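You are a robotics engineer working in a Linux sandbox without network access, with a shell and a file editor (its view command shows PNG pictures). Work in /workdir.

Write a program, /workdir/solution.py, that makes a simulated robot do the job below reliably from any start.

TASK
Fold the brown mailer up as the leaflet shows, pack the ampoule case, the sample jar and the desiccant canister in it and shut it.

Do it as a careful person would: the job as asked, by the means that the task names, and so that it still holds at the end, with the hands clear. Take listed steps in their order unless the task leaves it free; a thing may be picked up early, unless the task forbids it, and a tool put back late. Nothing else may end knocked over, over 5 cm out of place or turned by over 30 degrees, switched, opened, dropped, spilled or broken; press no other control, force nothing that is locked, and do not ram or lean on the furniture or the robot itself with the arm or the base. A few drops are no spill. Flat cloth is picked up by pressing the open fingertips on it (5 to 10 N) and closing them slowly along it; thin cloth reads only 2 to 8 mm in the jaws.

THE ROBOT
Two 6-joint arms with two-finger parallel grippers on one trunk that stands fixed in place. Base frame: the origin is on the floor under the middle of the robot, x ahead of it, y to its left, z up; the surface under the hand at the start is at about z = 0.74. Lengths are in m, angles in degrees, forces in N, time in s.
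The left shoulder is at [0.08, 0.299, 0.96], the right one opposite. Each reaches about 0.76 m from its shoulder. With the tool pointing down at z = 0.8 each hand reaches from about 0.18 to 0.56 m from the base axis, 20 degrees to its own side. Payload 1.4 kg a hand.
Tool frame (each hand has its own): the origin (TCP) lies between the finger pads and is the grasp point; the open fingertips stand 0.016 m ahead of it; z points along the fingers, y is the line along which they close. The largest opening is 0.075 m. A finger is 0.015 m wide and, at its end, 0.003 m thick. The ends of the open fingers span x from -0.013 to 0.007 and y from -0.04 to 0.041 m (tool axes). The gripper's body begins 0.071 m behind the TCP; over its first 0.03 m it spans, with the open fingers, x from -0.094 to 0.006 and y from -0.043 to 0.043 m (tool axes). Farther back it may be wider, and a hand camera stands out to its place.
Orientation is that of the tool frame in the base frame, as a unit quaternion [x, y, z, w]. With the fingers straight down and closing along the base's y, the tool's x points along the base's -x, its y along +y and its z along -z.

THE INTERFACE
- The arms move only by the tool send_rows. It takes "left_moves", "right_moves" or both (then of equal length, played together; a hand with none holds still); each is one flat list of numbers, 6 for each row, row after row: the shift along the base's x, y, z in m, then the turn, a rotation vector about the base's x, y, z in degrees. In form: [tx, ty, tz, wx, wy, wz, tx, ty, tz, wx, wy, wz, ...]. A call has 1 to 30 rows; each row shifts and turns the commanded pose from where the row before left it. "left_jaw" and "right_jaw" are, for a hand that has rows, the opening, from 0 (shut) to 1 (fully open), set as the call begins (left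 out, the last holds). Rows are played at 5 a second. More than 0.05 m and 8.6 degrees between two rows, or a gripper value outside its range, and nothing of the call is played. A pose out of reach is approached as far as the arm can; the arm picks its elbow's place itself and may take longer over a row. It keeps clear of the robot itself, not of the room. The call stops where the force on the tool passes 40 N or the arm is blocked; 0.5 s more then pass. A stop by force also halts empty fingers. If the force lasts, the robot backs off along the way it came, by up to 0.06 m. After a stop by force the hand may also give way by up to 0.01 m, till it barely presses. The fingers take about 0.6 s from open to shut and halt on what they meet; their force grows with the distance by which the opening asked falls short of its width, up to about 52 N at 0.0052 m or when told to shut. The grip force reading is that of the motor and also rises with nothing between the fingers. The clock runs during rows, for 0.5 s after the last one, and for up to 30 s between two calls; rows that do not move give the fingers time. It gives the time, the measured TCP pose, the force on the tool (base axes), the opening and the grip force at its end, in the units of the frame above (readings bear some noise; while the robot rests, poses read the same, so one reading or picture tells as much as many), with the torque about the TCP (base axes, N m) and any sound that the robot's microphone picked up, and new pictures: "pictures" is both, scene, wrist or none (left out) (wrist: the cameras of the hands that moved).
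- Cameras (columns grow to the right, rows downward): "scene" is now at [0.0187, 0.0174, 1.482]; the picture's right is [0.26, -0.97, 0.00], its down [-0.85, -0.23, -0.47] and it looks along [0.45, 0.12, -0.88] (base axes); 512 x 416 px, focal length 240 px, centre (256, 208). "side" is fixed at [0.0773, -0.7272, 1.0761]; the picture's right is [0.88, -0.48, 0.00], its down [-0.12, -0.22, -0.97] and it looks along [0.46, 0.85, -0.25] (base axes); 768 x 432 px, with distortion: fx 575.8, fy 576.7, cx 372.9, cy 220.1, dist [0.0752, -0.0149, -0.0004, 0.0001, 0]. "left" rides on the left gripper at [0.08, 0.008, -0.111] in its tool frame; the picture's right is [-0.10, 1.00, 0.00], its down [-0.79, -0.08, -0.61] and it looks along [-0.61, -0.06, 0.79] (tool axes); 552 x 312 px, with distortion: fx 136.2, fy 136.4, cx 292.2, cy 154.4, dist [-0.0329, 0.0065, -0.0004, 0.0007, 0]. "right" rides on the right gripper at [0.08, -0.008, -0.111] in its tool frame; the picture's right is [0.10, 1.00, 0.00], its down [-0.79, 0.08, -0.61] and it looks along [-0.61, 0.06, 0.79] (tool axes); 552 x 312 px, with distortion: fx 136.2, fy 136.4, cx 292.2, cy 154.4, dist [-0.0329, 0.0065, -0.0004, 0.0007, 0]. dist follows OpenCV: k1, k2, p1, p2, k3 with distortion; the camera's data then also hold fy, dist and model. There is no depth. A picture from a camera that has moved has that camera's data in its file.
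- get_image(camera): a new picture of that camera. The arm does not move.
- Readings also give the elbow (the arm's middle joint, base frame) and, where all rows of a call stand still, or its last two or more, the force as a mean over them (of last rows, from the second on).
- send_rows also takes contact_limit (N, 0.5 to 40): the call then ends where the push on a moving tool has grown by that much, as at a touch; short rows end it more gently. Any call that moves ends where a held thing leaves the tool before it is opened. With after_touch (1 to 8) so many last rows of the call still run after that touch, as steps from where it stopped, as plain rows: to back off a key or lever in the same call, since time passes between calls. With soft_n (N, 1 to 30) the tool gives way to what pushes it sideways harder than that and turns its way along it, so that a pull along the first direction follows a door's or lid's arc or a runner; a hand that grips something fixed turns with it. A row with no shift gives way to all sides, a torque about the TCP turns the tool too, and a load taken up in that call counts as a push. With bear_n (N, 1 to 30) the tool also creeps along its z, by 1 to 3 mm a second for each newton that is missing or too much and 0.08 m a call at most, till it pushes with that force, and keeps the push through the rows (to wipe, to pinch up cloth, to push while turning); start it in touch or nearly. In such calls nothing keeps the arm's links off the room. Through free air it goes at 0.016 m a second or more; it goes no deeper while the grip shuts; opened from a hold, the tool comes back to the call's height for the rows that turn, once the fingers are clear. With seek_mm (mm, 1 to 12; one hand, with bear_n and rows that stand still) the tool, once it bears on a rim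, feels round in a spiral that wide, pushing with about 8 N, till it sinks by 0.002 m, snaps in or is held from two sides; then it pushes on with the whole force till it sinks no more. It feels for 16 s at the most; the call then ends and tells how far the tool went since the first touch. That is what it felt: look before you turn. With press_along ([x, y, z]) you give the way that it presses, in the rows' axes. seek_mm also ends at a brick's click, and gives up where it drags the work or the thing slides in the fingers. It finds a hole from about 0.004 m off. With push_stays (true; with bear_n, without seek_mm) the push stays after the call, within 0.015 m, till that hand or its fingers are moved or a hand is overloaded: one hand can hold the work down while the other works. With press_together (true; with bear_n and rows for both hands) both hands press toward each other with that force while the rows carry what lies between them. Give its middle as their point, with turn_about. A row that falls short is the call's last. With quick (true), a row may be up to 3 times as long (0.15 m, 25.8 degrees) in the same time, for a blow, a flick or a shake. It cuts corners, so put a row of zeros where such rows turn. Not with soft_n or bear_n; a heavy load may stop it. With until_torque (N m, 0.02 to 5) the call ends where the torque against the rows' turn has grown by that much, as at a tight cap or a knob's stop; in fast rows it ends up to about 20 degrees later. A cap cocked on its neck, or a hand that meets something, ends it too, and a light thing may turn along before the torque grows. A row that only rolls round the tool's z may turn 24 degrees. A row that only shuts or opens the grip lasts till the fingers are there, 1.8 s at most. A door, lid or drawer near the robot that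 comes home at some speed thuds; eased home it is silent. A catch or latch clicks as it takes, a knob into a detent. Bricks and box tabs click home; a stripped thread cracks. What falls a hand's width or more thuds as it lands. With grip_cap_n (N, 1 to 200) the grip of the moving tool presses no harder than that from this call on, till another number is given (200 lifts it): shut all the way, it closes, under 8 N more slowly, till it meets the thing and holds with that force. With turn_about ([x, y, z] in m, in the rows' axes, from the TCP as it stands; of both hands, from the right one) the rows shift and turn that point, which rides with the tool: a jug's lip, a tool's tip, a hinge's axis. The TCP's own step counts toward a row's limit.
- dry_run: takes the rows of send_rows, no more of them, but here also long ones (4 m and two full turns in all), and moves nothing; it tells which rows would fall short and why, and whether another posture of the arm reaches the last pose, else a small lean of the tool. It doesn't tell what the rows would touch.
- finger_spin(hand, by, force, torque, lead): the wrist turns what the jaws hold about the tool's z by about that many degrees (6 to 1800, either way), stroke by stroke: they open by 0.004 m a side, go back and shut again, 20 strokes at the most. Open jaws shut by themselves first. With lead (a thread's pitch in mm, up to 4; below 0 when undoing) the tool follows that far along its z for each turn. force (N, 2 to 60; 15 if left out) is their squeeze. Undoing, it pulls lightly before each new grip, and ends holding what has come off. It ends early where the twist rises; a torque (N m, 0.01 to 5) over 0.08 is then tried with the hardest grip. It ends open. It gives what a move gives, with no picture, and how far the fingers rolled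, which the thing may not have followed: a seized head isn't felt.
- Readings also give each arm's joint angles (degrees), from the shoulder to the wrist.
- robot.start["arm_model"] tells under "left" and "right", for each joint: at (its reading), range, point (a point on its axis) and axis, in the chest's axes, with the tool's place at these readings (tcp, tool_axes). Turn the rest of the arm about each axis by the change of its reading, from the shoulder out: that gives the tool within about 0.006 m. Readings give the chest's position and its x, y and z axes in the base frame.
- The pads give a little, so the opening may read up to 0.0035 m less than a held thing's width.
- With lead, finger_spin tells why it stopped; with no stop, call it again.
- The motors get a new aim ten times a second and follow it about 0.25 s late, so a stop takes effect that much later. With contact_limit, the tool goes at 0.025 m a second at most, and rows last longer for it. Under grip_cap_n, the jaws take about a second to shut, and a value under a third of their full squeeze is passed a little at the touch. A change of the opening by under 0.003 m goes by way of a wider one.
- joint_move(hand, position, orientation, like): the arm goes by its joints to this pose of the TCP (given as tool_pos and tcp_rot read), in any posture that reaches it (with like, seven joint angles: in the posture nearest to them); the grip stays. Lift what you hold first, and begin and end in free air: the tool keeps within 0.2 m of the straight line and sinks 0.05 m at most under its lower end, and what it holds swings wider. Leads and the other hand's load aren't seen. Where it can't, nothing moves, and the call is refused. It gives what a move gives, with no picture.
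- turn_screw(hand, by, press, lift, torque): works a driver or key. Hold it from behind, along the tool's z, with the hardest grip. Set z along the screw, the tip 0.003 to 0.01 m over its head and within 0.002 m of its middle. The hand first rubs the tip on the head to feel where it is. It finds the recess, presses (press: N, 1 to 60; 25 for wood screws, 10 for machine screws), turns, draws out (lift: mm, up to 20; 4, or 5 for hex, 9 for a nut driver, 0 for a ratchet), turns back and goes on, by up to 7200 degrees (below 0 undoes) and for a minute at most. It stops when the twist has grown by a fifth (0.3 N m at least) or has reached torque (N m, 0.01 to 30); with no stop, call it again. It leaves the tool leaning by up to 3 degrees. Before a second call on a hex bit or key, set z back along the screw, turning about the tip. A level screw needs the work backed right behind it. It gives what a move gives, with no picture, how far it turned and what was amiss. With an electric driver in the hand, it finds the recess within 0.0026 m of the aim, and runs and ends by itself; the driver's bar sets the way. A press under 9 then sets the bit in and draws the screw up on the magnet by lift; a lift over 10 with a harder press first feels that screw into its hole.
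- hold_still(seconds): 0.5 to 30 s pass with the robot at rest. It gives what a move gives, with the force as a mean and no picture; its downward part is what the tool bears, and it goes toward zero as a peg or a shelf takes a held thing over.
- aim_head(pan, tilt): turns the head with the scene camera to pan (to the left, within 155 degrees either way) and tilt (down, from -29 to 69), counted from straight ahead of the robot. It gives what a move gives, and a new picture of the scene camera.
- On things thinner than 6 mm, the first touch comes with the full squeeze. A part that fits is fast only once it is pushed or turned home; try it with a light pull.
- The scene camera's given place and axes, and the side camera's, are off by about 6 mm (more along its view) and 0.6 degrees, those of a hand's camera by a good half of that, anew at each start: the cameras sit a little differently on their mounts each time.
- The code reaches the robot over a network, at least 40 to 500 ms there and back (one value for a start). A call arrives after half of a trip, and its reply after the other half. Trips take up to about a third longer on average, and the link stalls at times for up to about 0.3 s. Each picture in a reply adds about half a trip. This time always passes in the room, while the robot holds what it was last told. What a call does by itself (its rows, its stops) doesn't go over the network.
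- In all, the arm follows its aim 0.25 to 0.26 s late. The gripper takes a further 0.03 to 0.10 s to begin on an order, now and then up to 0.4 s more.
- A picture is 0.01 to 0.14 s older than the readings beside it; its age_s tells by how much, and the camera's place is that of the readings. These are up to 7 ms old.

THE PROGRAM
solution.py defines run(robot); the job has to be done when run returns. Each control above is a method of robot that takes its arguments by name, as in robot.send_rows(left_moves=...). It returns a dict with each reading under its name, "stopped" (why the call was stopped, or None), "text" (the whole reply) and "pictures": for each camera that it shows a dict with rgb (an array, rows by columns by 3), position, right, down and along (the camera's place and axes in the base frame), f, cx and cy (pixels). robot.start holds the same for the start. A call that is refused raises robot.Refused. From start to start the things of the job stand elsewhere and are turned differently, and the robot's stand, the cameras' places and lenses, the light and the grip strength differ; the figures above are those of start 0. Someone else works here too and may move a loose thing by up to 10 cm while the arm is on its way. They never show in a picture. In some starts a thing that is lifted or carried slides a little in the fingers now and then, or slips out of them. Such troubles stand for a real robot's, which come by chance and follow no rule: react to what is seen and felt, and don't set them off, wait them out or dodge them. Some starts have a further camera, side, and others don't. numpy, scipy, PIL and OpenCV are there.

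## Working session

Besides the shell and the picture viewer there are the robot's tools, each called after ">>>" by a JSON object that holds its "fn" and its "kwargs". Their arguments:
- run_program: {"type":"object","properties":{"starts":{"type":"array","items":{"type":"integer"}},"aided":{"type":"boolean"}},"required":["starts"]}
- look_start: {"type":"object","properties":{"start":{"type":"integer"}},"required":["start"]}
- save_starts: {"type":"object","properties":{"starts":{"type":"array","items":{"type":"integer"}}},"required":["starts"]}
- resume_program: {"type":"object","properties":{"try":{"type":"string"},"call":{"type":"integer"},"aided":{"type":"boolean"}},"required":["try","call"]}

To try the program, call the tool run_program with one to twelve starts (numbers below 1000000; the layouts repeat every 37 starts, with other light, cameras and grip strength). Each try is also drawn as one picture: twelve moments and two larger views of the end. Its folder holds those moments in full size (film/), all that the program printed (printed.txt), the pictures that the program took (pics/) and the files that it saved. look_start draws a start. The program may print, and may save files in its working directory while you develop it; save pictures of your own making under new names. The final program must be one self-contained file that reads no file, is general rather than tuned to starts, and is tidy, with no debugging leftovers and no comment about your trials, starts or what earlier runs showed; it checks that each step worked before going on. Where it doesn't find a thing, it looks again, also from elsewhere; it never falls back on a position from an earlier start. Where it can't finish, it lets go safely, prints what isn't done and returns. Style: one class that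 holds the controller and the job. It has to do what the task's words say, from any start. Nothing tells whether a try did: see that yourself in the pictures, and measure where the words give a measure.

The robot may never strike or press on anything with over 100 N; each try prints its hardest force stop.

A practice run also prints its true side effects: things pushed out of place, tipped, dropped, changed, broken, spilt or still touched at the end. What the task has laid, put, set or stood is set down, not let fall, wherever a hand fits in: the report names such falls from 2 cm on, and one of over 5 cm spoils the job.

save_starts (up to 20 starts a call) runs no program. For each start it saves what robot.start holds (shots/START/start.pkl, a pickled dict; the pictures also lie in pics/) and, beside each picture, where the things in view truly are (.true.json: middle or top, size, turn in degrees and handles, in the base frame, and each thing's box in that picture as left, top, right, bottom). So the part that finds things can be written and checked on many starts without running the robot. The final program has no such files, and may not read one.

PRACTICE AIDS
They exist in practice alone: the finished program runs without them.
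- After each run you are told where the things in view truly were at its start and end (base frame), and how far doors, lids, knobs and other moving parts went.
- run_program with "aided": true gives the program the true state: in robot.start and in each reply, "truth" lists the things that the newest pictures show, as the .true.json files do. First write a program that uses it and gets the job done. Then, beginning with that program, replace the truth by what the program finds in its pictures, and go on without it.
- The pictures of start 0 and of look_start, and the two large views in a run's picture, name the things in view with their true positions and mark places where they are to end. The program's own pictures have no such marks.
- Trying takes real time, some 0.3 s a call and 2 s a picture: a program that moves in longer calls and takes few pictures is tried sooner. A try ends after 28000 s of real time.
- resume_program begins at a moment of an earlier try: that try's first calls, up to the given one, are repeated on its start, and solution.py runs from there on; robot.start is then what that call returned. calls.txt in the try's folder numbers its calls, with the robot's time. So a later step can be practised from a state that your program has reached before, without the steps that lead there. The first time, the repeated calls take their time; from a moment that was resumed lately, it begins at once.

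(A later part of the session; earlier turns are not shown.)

```bash
cd /workdir; cat p6.py
```

```text
    # ------------------------------------------------------------ the front and back walls
    # For these the mailer lies across: the right hand works from the lid's side, the left from the front wall's.

    def lift_end(self):
        """Lift the lid's end by friction on its edge, so far that it stays up and a finger fits under it."""
        hinge, radius, upright = hinge_at((LINE, 115.2, 0), (0, 1, 0)), 155.8, leaning(0)

        def edge(out, up, inward=0, down=0):
            return apply(hinge, (radius + out, up, 0)), upright, (0, -inward, -down)

        for _ in range(5):
            self.go('right', [edge(7, 14), edge(6, 4), edge(6, 0, 0, 1.5), edge(2, 0, 0, 1.5), edge(-1, 0, 2, 2),
                              edge(-1, 0, 9, 2)], 10, jaw=0, braced=True)
            self.go('right', [edge(-1, 1, 9)] + [around(hinge, a, radius - 1, upright, 0, min(a / 14, 1.2), 9)
                                                 for a in (6, 15, 28, 40, 50)], braced=True)
            x, y, _ = self.where('right', hinge)
            angle, reached = atand(y, x), np.hypot(x, y)
            if abs(reached - radius) < 12:
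                down = ((1, reached, 4.5), (0.7, radius - 1, 4.5), (0.4, radius - 1, 3), (0.3, radius + 2, 0))
                self.go('right', [around(hinge, angle * t, r, upright, grip=grip) for t, r, grip in down] + [edge(12, 25)],
                        braced=True)
                return
            self.go('right', [around(hinge, angle, radius + 13, upright), edge(12, 30)], braced=True)
        raise RuntimeError('the fingers slip off the end of the lid')

    def under_lid(self, holding_spot, holding_lean, force):
        """Hold the mailer down at a spot, and bring a finger under the lid's end."""
        flat = apply(self.frame('tuck'), (0, 268, 0))[2] < 16
        self.fly({'left': self.at(*on_line(holding_spot, 75, holding_lean))[0],
                  'right': self.at(*on_line(285, 50, 0 if flat else 55))[0]}, 90, jaw=0)
        self.press('left', (LINE, holding_spot, CARD), leaning(holding_lean), force)
        if flat:
            self.lift_end()
        self.go('right', [on_line(v, z, 55) for v, z in ((283, 15), (272, 7), (250, 8))], 15)

    def crease_front(self):
        """Break the front crease by swinging all else up about it."""
        self.under_lid(-72, -25, 20)
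        hinge = hinge_at((LINE, -54, 1.5), (0, 1, 0))
        up = ((6, 301), (15, 294), (25, 284), (35, 277), (45, 273), (55, 270), (66, 268), (75, 268))
        down = ((55, 272), (40, 280), (26, 292), (16, 305), (10, 340))
        self.go('right', [around(hinge, a, r, leaning(55), 4, 0.7) for a, r in up])
        self.go('right', [around(hinge, a, r, leaning(55), 4) for a, r in down], 45)
        self.release(['left'])
        self.expect({'front': 16, 'lid': 14})

    def overfold(self, hand, wall, angle, v, matrix):
        """Fold a wall in until its ears give way, so that it springs back no farther than upright."""
        self.bend(hand, wall, angle, 130, (LINE, v), matrix)
        spot = (LINE, v + 2 * np.sign(v))
        self.go(hand, [self.behind(wall, 140, spot, matrix, 10)], 15, braced=True)
        for force in (22, 24, 26, 28) if wall == 'front' else (26, 27, 28, 29):
            self.go(hand, [self.behind(wall, 147, spot, matrix, force)], 15, braced=True)
            self.wait(8)
            if self.felt(hand, wall, 147) > 158:
                break
        self.wait(5)
        spot = (LINE, 100 * np.sign(v))
        self.go(hand, [self.behind(wall, a, spot, matrix, max(a - 85, 0) / 12) for a in (130, 110, 90, 72)], braced=True)
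        self.expect({wall: 92, f'left {wall} ear': -44, f'right {wall} ear': -44})

    def fold_front(self):
        self.fly({'right': self.at(*on_line(50, 70, 45))[0], 'left': self.at(*on_line(-130, 40, -52))[0]}, 90, jaw=0)
        self.press('right', (LINE, 16, CARD), leaning(45), 18)
        self.go('left', [on_line(-122, 14, -52), on_line(-112, 6, -52),
                         around(hinge_at((LINE, -54, 1.5), (0, -1, 0)), 18, 46, leaning(-52), 4)], 15)
        self.overfold('left', 'front', 15, -103, leaning(-52))
        self.go('left', [on_line(-85, 80, -52)])
        self.release(['right'])

    def fold_back(self):
        """Crease the lid, so that a finger gets in under it; lift the back wall by it, and then fold that from behind."""
        if self.crease('back') < 28:
            self.under_lid(-22, -3, 15)
            lid, back = (hinge_at((LINE, v, 1.5), (0, 1, 0)) for v in (112, 54))
            self.go('right', [around(lid, a, 140, leaning(55), 4, 1) for a in (10, 25, 45, 65, 85, 100)], 40)
            self.go('right', [around(lid, a, 134, leaning(55), 4) for a in (80, 60, 42, 26)] + [on_line(200, 25, 55)])
            self.go('right', [on_line(168, 18, 55)] + [around(back, a, 106, leaning(55), 0, 2) for a in (22, 35, 50, 62, 72)]
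                    + [around(back, a, 106, leaning(55)) for a in (55, 38, 22)], 25, braced=True)
        else:
            self.fly({'left': self.at(*on_line(-22, 75, -3))[0], 'right': self.at(*on_line(285, 50, 55))[0]}, 90, jaw=0)
            self.press('left', (LINE, -22, CARD), leaning(-3), 15)
            self.go('right', [on_line(200, 25, 55)])
        self.go('right', [on_line(v, z, 55) for v, z in ((145, 15), (110, 13), (100, 17))])
        self.overfold('right', 'back', 25, 106, leaning(55))
        self.go('right', [on_line(v, z, 55) for v, z in ((110, 25), (250, 30), (290, 60))])
        self.release(['left'], 80)
        self.expect({'lid': -46})

    def expect(self, creases):
        for name, angle in creases.items():
            self.assume(name, angle, 4)

    def look(self, *guesses):
        self.stand_by()
        self.inspect(*guesses)

    def raise_walls(self):
        def look_at(wall, flat, others):
            ears = [f'{hand} {wall} ear' for hand in HANDS]
            self.look({wall: (45, 105), **dict.fromkeys(ears, (-60, 5)), **others},
                      {wall: (0, 45), **dict.fromkeys(ears, (-5, 5)), **others, **flat})

        self.until('the front wall', lambda: self.crease('front') > 82,
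                   lambda: self.fold_front() if self.crease('front') > 9 else self.crease_front(),
                   lambda: look_at('front', {}, {'lid': (-5, 45), 'back': (-5, 20)}), 6)
        self.until('the back wall', lambda: self.crease('back') > 82, self.fold_back,
                   lambda: look_at('back', {'lid': (-5, 45)}, {'lid': (-70, 45), 'tuck': (-15, 20), 'front': (70, 100)}))

    def carry(self):
        """Hold the mailer by its front wall and take it toward where it lies straight, as far as one grasp allows."""
        box, end, options = self.box(), on_table(self.straight), []
        path = [blend(box, end, t) for t in np.linspace(0, 1, 11)]
        for hand in HANDS:
            for u, heading, pitch in [(u, h, p) for p in (0, 25) for u in (35, -35, 62, -62) for h in (0, 180)]:
                grasp = pose(apply(self.frame('front'), (u, -90, 1.5)),
                             rot((90 - self.crease('front'), 0, 0)) @ attitude(heading, pitch))
                good = [self.reaches(hand, frame @ grasp) and self.reaches(hand, frame @ grasp @ pose((0, 0, -50)), 20)
                        for frame in path]
                options.append(((good + [False]).index(False), SIDE[hand] * box[1, 1] < 0.5, -len(options), hand, grasp))
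        count, _, _, hand, grasp = max(options)
        if count < 2:
            raise RuntimeError('the front wall is out of reach')
        self.park([OTHER[hand]])
        self.hop(hand, *way(grasp @ pose((0, 0, -45)))[:2], 90, jaw=30)
        self.go(hand, [way(grasp)], 15)
        self.pinch([hand])
        held = inv(self.tip(hand)) @ box
        self.move({hand: [(frame @ grasp, FREE) for frame in path[1:count]]}, 20)
        self.assume_at(self.tip(hand) @ held)
        self.grip([hand], 30)
        self.release([hand], 45)

    def pinch(self, hands):
        """Shut the jaws on one thickness of card."""
        self.grip(hands, 0)
        if not all(1 < self.gap(hand) < 5 for hand in hands):
            raise RuntimeError('the fingers did not meet the card')

    def is_at(self, goal, shift, turn):
        return norm(self.x[BOX][:2] - goal[:2]) < shift and abs(wrap(self.x[BOX][2] - goal[2])) < turn

    def straighten(self, shift=12, turn=4):
        """Carry the mailer to where it lies straight, unless it is that near already."""
        self.until('turning the mailer', lambda: self.is_at(self.straight, shift, turn), self.carry, self.look, 4)

    # ------------------------------------------------------------ the ears and the sides
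    # From here on the lid points away from the robot, and each hand works on its own side, where u has the sign s.

    def hold_floor(self, hand, v=0, force=15):
        """Hold the floor down for the other hand; moving toward the front wall, the fingers stand it upright."""
        u, matrix = -42 * SIDE[hand], attitude(90, 22, -15 * SIDE[hand])
        self.hop(hand, (u, 0, 70), matrix, 100, jaw=0)
        self.go(hand, [((u, v / 6, 14), matrix), ((u, v, 13), matrix)], 20)
        self.go(hand, [((u, v, 6), matrix), ((u, v, 6), matrix, (0, 0, -force))], 10)

    def leave_floor(self, hand):
        tip = inv(self.box()) @ self.aim[hand][0]
        middle = pose((tip[0, 3], -4, 20), tip[:3, :3])
        self.go(hand, [way(tip), way(shifted(tip, (0, 0, 8))), way(middle), way(shifted(middle, (0, 0, 75)))])

    def fold_ear(self, hand, wall):
        """Push an ear right round against its wall, so that it springs back to about square."""
        s, name = -SIDE[hand], f'{hand} {wall} ear'
        angle, spot = self.crease(name), (123 * s, 79 if wall == 'back' else -79)
        if wall == 'front':
            matrix = attitude(90 + 20 * s, 25, 6 * s)
            start = self.behind(name, min(angle, 0) - 25, spot, matrix)[0]
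            self.hop(hand, start + (0, -10, 60), matrix, 80, jaw=0)
            self.go(hand, [(start, matrix)], 20)
            angle = self.bend(hand, name, min(angle, 0), 20, spot, matrix, 33)
            matrix = attitude(90 + 35 * s, 25, 30 * s)
        else:
            angle, matrix = 0, attitude(90, 25, 52 * s)
            self.hop(hand, (175 * s, 0, 60), matrix, 60, jaw=0)
            self.go(hand, [((165 * s, 112, 45), matrix)])
            self.go(hand, [((140 * s, 112, 24), matrix), ((116 * s, 112, 18), matrix), ((118 * s, 85, 20), matrix, (0, -1, 0)),
                           self.behind(name, 0, spot, matrix, 1.5)], 20)
        angle = self.bend(hand, name, angle, 165, spot, matrix, 40)
        self.wait(5)
        back = [self.behind(name, a, spot, matrix, max(a - 90, 0) / 35) for a in (130, 105, 80, 65)]
        self.go(hand, back, 15)
        self.go(hand, [(back[-1][0] + (40 * s, 0, 20), matrix)], 25)
        self.expect({name: 0.58 * angle})

    def open_ears(self, hand):
        return [wall for wall in WALLS if self.crease(f'{hand} {wall} ear') < 76]

    def fold_ears(self, hand):
        self.hold_floor(OTHER[hand], -29, 17)
        for wall in self.open_ears(hand):
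            self.fold_ear(hand, wall)
        self.leave_floor(OTHER[hand])

    def ear_grasp(self, hand, wall, angle):
        """The grasp that holds an ear square to its wall, and the wall at that angle."""
        s, t, name = -SIDE[hand], 1 if wall == 'back' else -1, f'{hand} {wall} ear'
        point = apply(self.frame(name, {wall: angle, name: 90}), (s * (118 + 2 * t), 82 * t, 1.5))
        return pose(point, rot((t * (angle - 90), 0, 0)) @ attitude(90, 28 if wall == 'back' else 15))

    def square_ear(self, hand, wall):
        """Take hold of an ear, and by it set its wall upright."""
        grasp = self.ear_grasp(hand, wall, self.crease(wall))
        self.hop(hand, grasp[:3, 3] + (0, 0, 48), grasp[:3, :3], 78, jaw=34)
        self.go(hand, [way(grasp)], 15)
        self.pinch([hand])
        self.go(hand, [way(self.ear_grasp(hand, wall, 93), (0, 0, -2))], 10, rest=3)
        self.go(hand, [way(self.ear_grasp(hand, wall, 90))], 10)
        self.expect({wall: 90, f'{hand} {wall} ear': 90})

    def leave_ear(self, hand):
        self.grip([hand], 24)
        self.release([hand], 50)

    def crease_side(self, hand):
        """Square a side's ears, then break its crease by tipping the mailer over it."""
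        s = -SIDE[hand]
        self.hold_floor(OTHER[hand])
        self.square_ear(hand, 'front')
        self.leave_ear(hand)
        self.square_ear(hand, 'back')
        self.leave_floor(OTHER[hand])
        if self.crease(hand + ' outer') < 14:
            self.park([OTHER[hand]])
            for wall_angle, tilts, rest in ((93, (14, 28, 42, 55), 8), (90, (42, 28, 14, 0), 0)):
                grasp = self.ear_grasp(hand, 'back', wall_angle)
                self.go(hand, [way(about(np.array([93.3 * s, 0, 1.5]), (0, s * a, 0)) @ grasp, (0, 0, -1.5)) for a in tilts],
                        20, rest=rest)
            self.expect({hand + ' outer': 26})
        self.leave_ear(hand)

    def straddle(self, hand, outer, rim, inner, lean, gap=None, reach=40, push=2.8, hug=0):
        """A waypoint with the upper fingertip on the inner wall, and the gap that lays the lower one on the outer."""
        s, angles = -SIDE[hand], {hand + ' outer': outer, hand + ' rim': rim, hand + ' inner': inner}
        inside, outside = self.frame(hand + ' inner', angles), self.frame(hand + ' outer', angles)
        upper, line = apply(inside, (s * (158 + reach), 0, 0)), np.array([-s * cosd(lean), 0, sind(lean)])
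        gap = gap or apply(inv(outside), upper)[2] / (line @ outside[:3, 2])
        return (upper - line * gap / 2, attitude(90, 15, s * lean), push * inside[:3, 2] + hug * outside[:3, 2]), gap

    def roll_side(self, hand):
        """Raise a side, roll its inner wall over the ears and lock the tabs."""
        s, angle = -SIDE[hand], self.crease(hand + ' outer')
        hinge, matrix = hinge_at((93.3 * s, 0, 1.5), (s, 0, 0)), attitude(90, 15, 35 * s)
        self.hold_floor(OTHER[hand])
        if self.crease(hand + ' rim') + self.crease(hand + ' inner') < 40:
            start = around(hinge, min(angle, 40) - 12, 112, matrix, 4)
            self.hop(hand, start[0] + (24 * s, 0, 25), matrix, 85, jaw=0)
            rising = ((min(angle, 40), 108), (45, 104), (65, 101), (80, 98), (88, 96))
            self.go(hand, [(start[0] + (24 * s, 0, 0), matrix), start]
                    + [around(hinge, a, r, matrix, 4, 1.3) for a, r in rising], 25, braced=True)
            for gap in (19, 38, 56):
                self.go(hand, [self.straddle(hand, 88, 4, 2, 38, gap + 6 * (gap < 50), 32, 1.5)[0]], 15, jaw=gap, braced=True)
            stages = ((20, 42, 36, 0), (35, 42, 39, 0), (50, 42, 42, 0), (66, 34, 43, 1), (82, 24, 44, 2))
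            self.go(hand, [self.straddle(hand, 90, rim, 12, lean, 56.5, reach, hug=hug)[0] for rim, lean, reach, hug in stages],
                    15, braced=True)
        else:
            matrix, half = attitude(90, 15, 42 * s), 37.5 * np.array([-s * cosd(42), 0, sind(42)])
            lower = [around(hinge, a, r, matrix, push=push) for a, r, push in
                     ((angle - 14, 80, 0), (angle - 6, 60, 0), ((angle + 90) / 2, 46, 2), (90, 34, 3))]
            self.hop(hand, lower[0][0] + half + (10 * s, 0, 25), matrix, 110, jaw=75)
            self.go(hand, [(point + half, matrix, force) for point, _, force in lower], 15, braced=True)
            self.go(hand, [self.straddle(hand, 90, 82, 12, 24, 56, 44, hug=2)[0]], 10, jaw=56, braced=True)
        for inner, lean in ((28, 15), (48, 8)):
            waypoint, gap = self.straddle(hand, 90, 96, inner, lean, reach=47, push=3, hug=2)
            self.go(hand, [waypoint], 10, jaw=gap, braced=True)
            self.wait(5)
        self.squeeze_side(hand)
        self.release([hand], 70)
        self.leave_floor(OTHER[hand])

    def squeeze_side(self, hand):
        """Squeeze the double wall and draw it down, so that its tabs find their slots."""
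        s = -SIDE[hand]

        def astride(gap, z, outward=0, down=0):
            return (s * (94.8 - gap / 2), 0, z), attitude(90, 12), (s * outward, 0, -down)

        height = 11
        self.go(hand, [astride(36, 14, -2, 2), astride(26, height, 0, 1)], 8, jaw=36, braced=True)
        for _ in range(2):
            miss = 11 - self.where(hand)[2]
            if abs(miss) > 2.5:
                height += miss
                self.go(hand, [astride(26, height, 0, 1)], 8, braced=True)
        for force in (26, 36):
            self.grip([hand], 0, 7, grip_cap_n=force)
            if self.gap(hand) < 10.5:
                break
        self.grip([hand], 0, 4, grip_cap_n=11)
        self.go(hand, [astride(10, 10), astride(10, 4, 3, 10), astride(10, 4, 3, 21)], 8, rest=4)
        self.go(hand, [astride(10, self.where(hand)[2])], 8)
        self.grip([hand], 30, grip_cap_n=200)
        self.expect({hand + ' outer': 90, hand + ' rim': 86, hand + ' inner': 94})
        self.expect({f'{hand} {wall} ear': 90 for wall in WALLS})

    def lock_side(self, hand):
        """Roll a side over unless it stays so already, and press on its rim; both tabs have to be heard to click."""
        s, clicks = -SIDE[hand], self.clicks
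        if not (self.locked or self.walls_upright()):
            return self.crease_side(OTHER[hand])
        if self.crease(hand + ' outer') < 80 or hand in self.pressed:
            self.roll_side(hand)
        if self.clicks - clicks < 2:
            matrix = attitude(90 + 45 * s, 12)
            self.hop(hand, (90 * s, 0, 88), matrix, 88, jaw=0)
            self.press(hand, (90 * s, 0, 61.5), matrix, 22)
            self.release([hand])
        self.pressed.add(hand)
        if self.clicks - clicks >= 2:
            self.locked.add(hand)

    def walls_upright(self):
        return min(map(self.crease, WALLS)) > 84

    def look_at_side(self, hand):
        outer, rim, inner = (f'{hand} {part}' for part in ('outer', 'rim', 'inner'))
        walls = {} if self.locked else dict.fromkeys(WALLS, (60, 91))
        self.look({outer: (85, 90), rim: (84, 88), inner: (92, 96), **walls},
                  {outer: (25, 80), rim: (40, 60), inner: (20, 90), **walls},
                  {outer: (15, 60), rim: (0, 30), inner: (0, 10), **walls})
        if self.crease(outer) < 80:
            self.locked.discard(hand)

    def close_sides(self):
        def look_at_ears(hand):
            self.look({**{f'{hand} {wall} ear': (-60, 100) for wall in WALLS}, **dict.fromkeys(WALLS, (55, 93)), 'lid': (-70, -20)})

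        for hand in HANDS[::-1]:
            self.until(f'the {hand} ears', lambda: not self.open_ears(hand), lambda: self.fold_ears(hand),
                       lambda: look_at_ears(hand))
        for hand in HANDS[::-1]:
            self.straighten(20, 8)
            self.until(f'the {hand} side', lambda: self.crease(hand + ' outer') > 14, lambda: self.crease_side(hand),
                       lambda: self.look({hand + ' outer': (0, 40), **dict.fromkeys(WALLS, (55, 91))}))
        for hand in HANDS[::-1]:
            self.straighten(20, 8)
            self.until(f'locking the {hand} side', lambda: hand in self.locked, lambda: self.lock_side(hand),
                       lambda: self.look_at_side(hand), 4)

    # ------------------------------------------------------------ the lid

    def wing_grasp(self, hand, angle, out=22):
        s, name = -SIDE[hand], hand + ' wing'
        return self.frame(name, {name: angle}) @ pose((s * (82 + out), 176.2, 1.5), np.array([[0, 0, -s], [-1, 0, 0], [0, s, 0]]))

    def crease_wings(self):
        """Take both wings and turn each in beyond square, while the other hand steadies the lid."""
        inward = self.frame('lid')[:3, 2]

        def beside(hand, out):
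            return self.wing_grasp(hand, 0, out)[:3, 3] - 3 * inward, self.wing_grasp(hand, 24)[:3, :3]

        self.fly({h: self.at(*beside(h, 72))[0] for h in HANDS}, 130, jaw=44)
        self.both(lambda h: [beside(h, 24)], 15)
        self.both(lambda h: [way(self.wing_grasp(h, 24))], 4, jaw=0)
        self.pinch(HANDS)
        for right, left in (((24, 110), (24, 50)), ((110, 50), (50, 110)), ((50, 55), (110, 55))):
            self.both(lambda h: [way(self.wing_grasp(h, a)) for a in np.linspace(*(left if h == 'left' else right), 5)[1:]],
                      rest=8 * (max(right[1], left[1]) > 90))
        self.grip(HANDS, 30, 2)
        self.both(lambda h: [way(self.wing_grasp(h, 55, 65))])
        self.expect({h + ' wing': 55 for h in HANDS})

    def pinch_wings(self):
        """Squeeze both wings flat against the lid, so that they spring back to about square."""
        def astride(hand, angle, gap, push=0, away=0):
            s, name, slant = -SIDE[hand], hand + ' wing', self.wing_grasp(hand, 20)[:3, :3]
            point = apply(self.frame(name, {name: angle}), (s * 111, 176, 0)) - s * slant[:, 1] * gap / 2
            return point + (s * away, 0, 0), slant @ rot((0, -10, 0)), (-s * push, 0, 0)

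        self.fly({h: self.at(*astride(h, 50, 46, away=45))[0] for h in HANDS}, 100, jaw=46)
        self.both(lambda h: [astride(h, a, 46, push) for a, push in ((50, 0), (70, 2), (90, 3), (105, 3.5), (122, 3.5))], 12)
        for angle, gap, push in ((140, 36, 4), (155, 24, 3)):
            self.both(lambda h: [astride(h, angle, gap, push)], 5, jaw=gap)
        self.grip(HANDS, 0, 15, grip_cap_n=15)
        self.pinched = all(3 < self.gap(hand) < 18 for hand in HANDS)
        self.both(lambda h: [astride(h, 125, 43)], 6, jaw=43, grip_cap_n=200)
        self.both(lambda h: [astride(h, 100, 43), astride(h, 90, 43, away=45)], 15)
        self.expect({h + ' wing': 98 for h in HANDS})

    def fold_wings(self):
        def least():
            return min(self.crease(h + ' wing') for h in HANDS)

        def step():
            self.straighten(24, 8)
            self.pinch_wings() if least() > 35 else self.crease_wings()

        self.until('the wings', lambda: self.pinched and least() > 82, step,
                   lambda: self.look({'left wing': (0, 104), 'right wing': (0, 104), 'lid': (-70, -15)}), 6)

    def hold_rim(self):
        """The left hand holds the mailer down by its left side, if it does not already."""
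        if not self.aim['left'][1].any():
            matrix = attitude(90, 10, -24)
            self.hop('left', (-90, -10, 90), matrix, 110, jaw=0)
            self.press('left', (-90, -10, 61.5), matrix, 27)

    def lower_lid(self):
        """Push the lid shut once, its tuck still straight, so that it stays leaning over the mailer."""
        def behind(angle, push=0):
            return self.behind('tuck', angle, (58, 238), attitude(90, 20, np.interp(angle, (-10, 70), (75, 35))), push, 'lid')

        self.hold_rim()
        angle = self.crease('lid')
        point, matrix, _ = behind(angle - 8)
        self.hop('right', point + (45, 0, 0), matrix, 130, jaw=0)
        self.go('right', [(point, matrix)], 20)
        self.go('right', [behind(a, np.interp(a, (angle, 40, 88), (0.5, 1.5, 2))) for a in np.linspace(angle, 88, 8)], 18,
                braced=True, rest=10)
        self.go('right', [behind(70, 0.5), behind(50), behind(30), (behind(30)[0] + (50, 0, 10), behind(30)[1])], 20)
        self.expect({'lid': 50})

    def fold_tuck(self):
        """Take the tuck and fold it down, raising the lid as it goes."""
        def grasp(lid, tuck, out=28):
            return way(self.frame('tuck', {'lid': lid, 'tuck': tuck})
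                       @ pose((28, 216.8 + out, 1.5), rot((0, 0, -38)) @ np.array([[1, 0, 0], [0, 0, -1], [0, 1, 0]])))

        self.hold_rim()
        start = np.array([self.crease('lid'), min(self.crease('tuck'), 78 - self.crease('lid'))])
        self.hop('right', *grasp(*start, 75)[:2], 170, jaw=50 + (self.crease('tuck') - start[1]).clip(0, 25))
        self.go('right', [grasp(*start)], 15)
        self.pinch(['right'])
        self.creased = True
        self.go('right', [grasp(*angles) for angles in np.linspace(start, (-20, 104), 8)[1:]], 15, braced=True, rest=5)
        self.go('right', [grasp(*angles) for angles in np.linspace((-20, 104), (10, 56), 5)[1:]], 15, braced=True)
        self.grip(['right'], 50, 2)
        self.go('right', [grasp(14, 54, 75)])
        self.expect({'back': 84, 'lid': 20, 'tuck': 51})

    def tuck_in(self):
        """Push the tuck against the wings, lead its end in behind the front wall and press the lid shut."""
        def rolled(lean):
            return rot((lean, 0, 0)) @ attitude(180, 39)

        def on_tuck(lid, tuck, lean, gap, force=0, down=0):
            flap, cover = (self.frame(name, {'lid': lid, 'tuck': tuck}) for name in ('tuck', 'lid'))
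            point = apply(flap, (5, 251.8, 0))
            to_hinge = apply(cover, (5, 112.2, 1.5)) - point
            push = force * ramp(tuck, 45, 100) * to_hinge / (to_hinge @ flap[:3, 2])
            return point + rot((lean, 0, 0))[:, 1] * gap / 2, rolled(lean), push + down * cover[:3, 2]

        def on_lid(lid, lean, gap, push):
            cover = self.frame('lid', {'lid': lid})
            return apply(cover, (5, 181.8, 0)) - rot((lean, 0, 0))[:, 1] * gap / 2, rolled(lean), push * cover[:3, 2]

        lid, tuck = self.crease('lid'), self.crease('tuck')
        point, matrix, _ = on_tuck(lid, tuck, 8, 56)
        self.hop('right', point + (0, 0, 14), matrix, 185, jaw=56)
        self.go('right', [(point, matrix)] + [on_tuck(a, b, 8, 56, 6) for a, b in np.linspace((lid, tuck), (36, 112), 5)[1:]],
                8, braced=True)
        self.go('right', [on_tuck(40, 112, 8, 44, 6)], 6, jaw=44, braced=True)
        self.grip(['right'], 29, 10, grip_cap_n=8)
        gap = self.gap('right') + 8
        self.go('right', [on_tuck(42, 114, 10, gap, 5.5)], 6, jaw=gap, grip_cap_n=200, braced=True)
        self.go('right', [on_tuck(54, 114, 20, gap, 5.5, 1), on_tuck(65, 114, 28, gap, 5.5, 1.5)], 8, braced=True)
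        self.go('right', [on_tuck(73, 114, 28, gap, 5, 2)], 8, braced=True)
        self.go('right', [on_lid(76, 18, gap, 3.5), on_lid(81, 6, gap, 4)], 8, braced=True)
        self.go('right', [on_lid(87, -3, gap, 5), on_lid(87, -3, gap, 9)], 6, braced=True, rest=20)
        self.release(['right'], 70)
        self.release(['left'])
        self.expect({'back': 86, 'lid': 95, 'tuck': 82})

    def look_at_lid(self, *guesses):
        """Look at the mailer, with the left hand going on holding it if it does."""
        self.stand_by([hand for hand in HANDS if not self.aim[hand][1].any()], 190)
        self.inspect(*guesses)

    def shut_lid(self):
        def step():
            self.fold_tuck()
            self.look_at_lid({'lid': (14, 28), 'tuck': (45, 62)})
            self.tuck_in()

        def check():
            self.look_at_lid({'lid': (5, 75), 'tuck': (35, 75) if self.creased else (-10, 20)},
                             {'lid': (84, 97), 'tuck': (80, 92)})

        self.straighten(28, 9)
        self.until('creasing the lid', lambda: self.crease('lid') > 10, self.lower_lid,
                   lambda: self.look_at_lid({'lid': (-70, 70)}))
        self.until('shutting the lid', lambda: self.crease('lid') > 84 and self.crease('tuck') > 70, step, check, 5)

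    # ------------------------------------------------------------ the job

    def stages(self):
        return [('finding the things', self.survey),
                ('clearing the bench', self.clear_bench),
                ('laying out the blank', self.lay_out),
                ('raising the front and back walls', self.raise_walls),
                ('turning the mailer', self.straighten),
                ('folding in the ears and locking the sides', self.close_sides),
                ('packing the things', self.pack),
                ('folding the wings', self.fold_wings),
                ('shutting the lid', self.shut_lid)]

    def work(self):
        stages = self.stages()
        try:
            while stages:
                stages[0][1]()
                stages.pop(0)
            print('The mailer is folded, packed and shut.')
        except (RuntimeError, self.robot.Refused) as trouble:
            print(f'Gave up: {trouble}. Not done: {", ".join(name for name, _ in stages)}.')
        try:
            if stages:
                self.let_go()
            self.park(HANDS)
        except (RuntimeError, self.robot.Refused) as trouble:
            print(f'The hands could not be taken clear: {trouble}.')


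def run(robot):
    Packer(robot).work()
```

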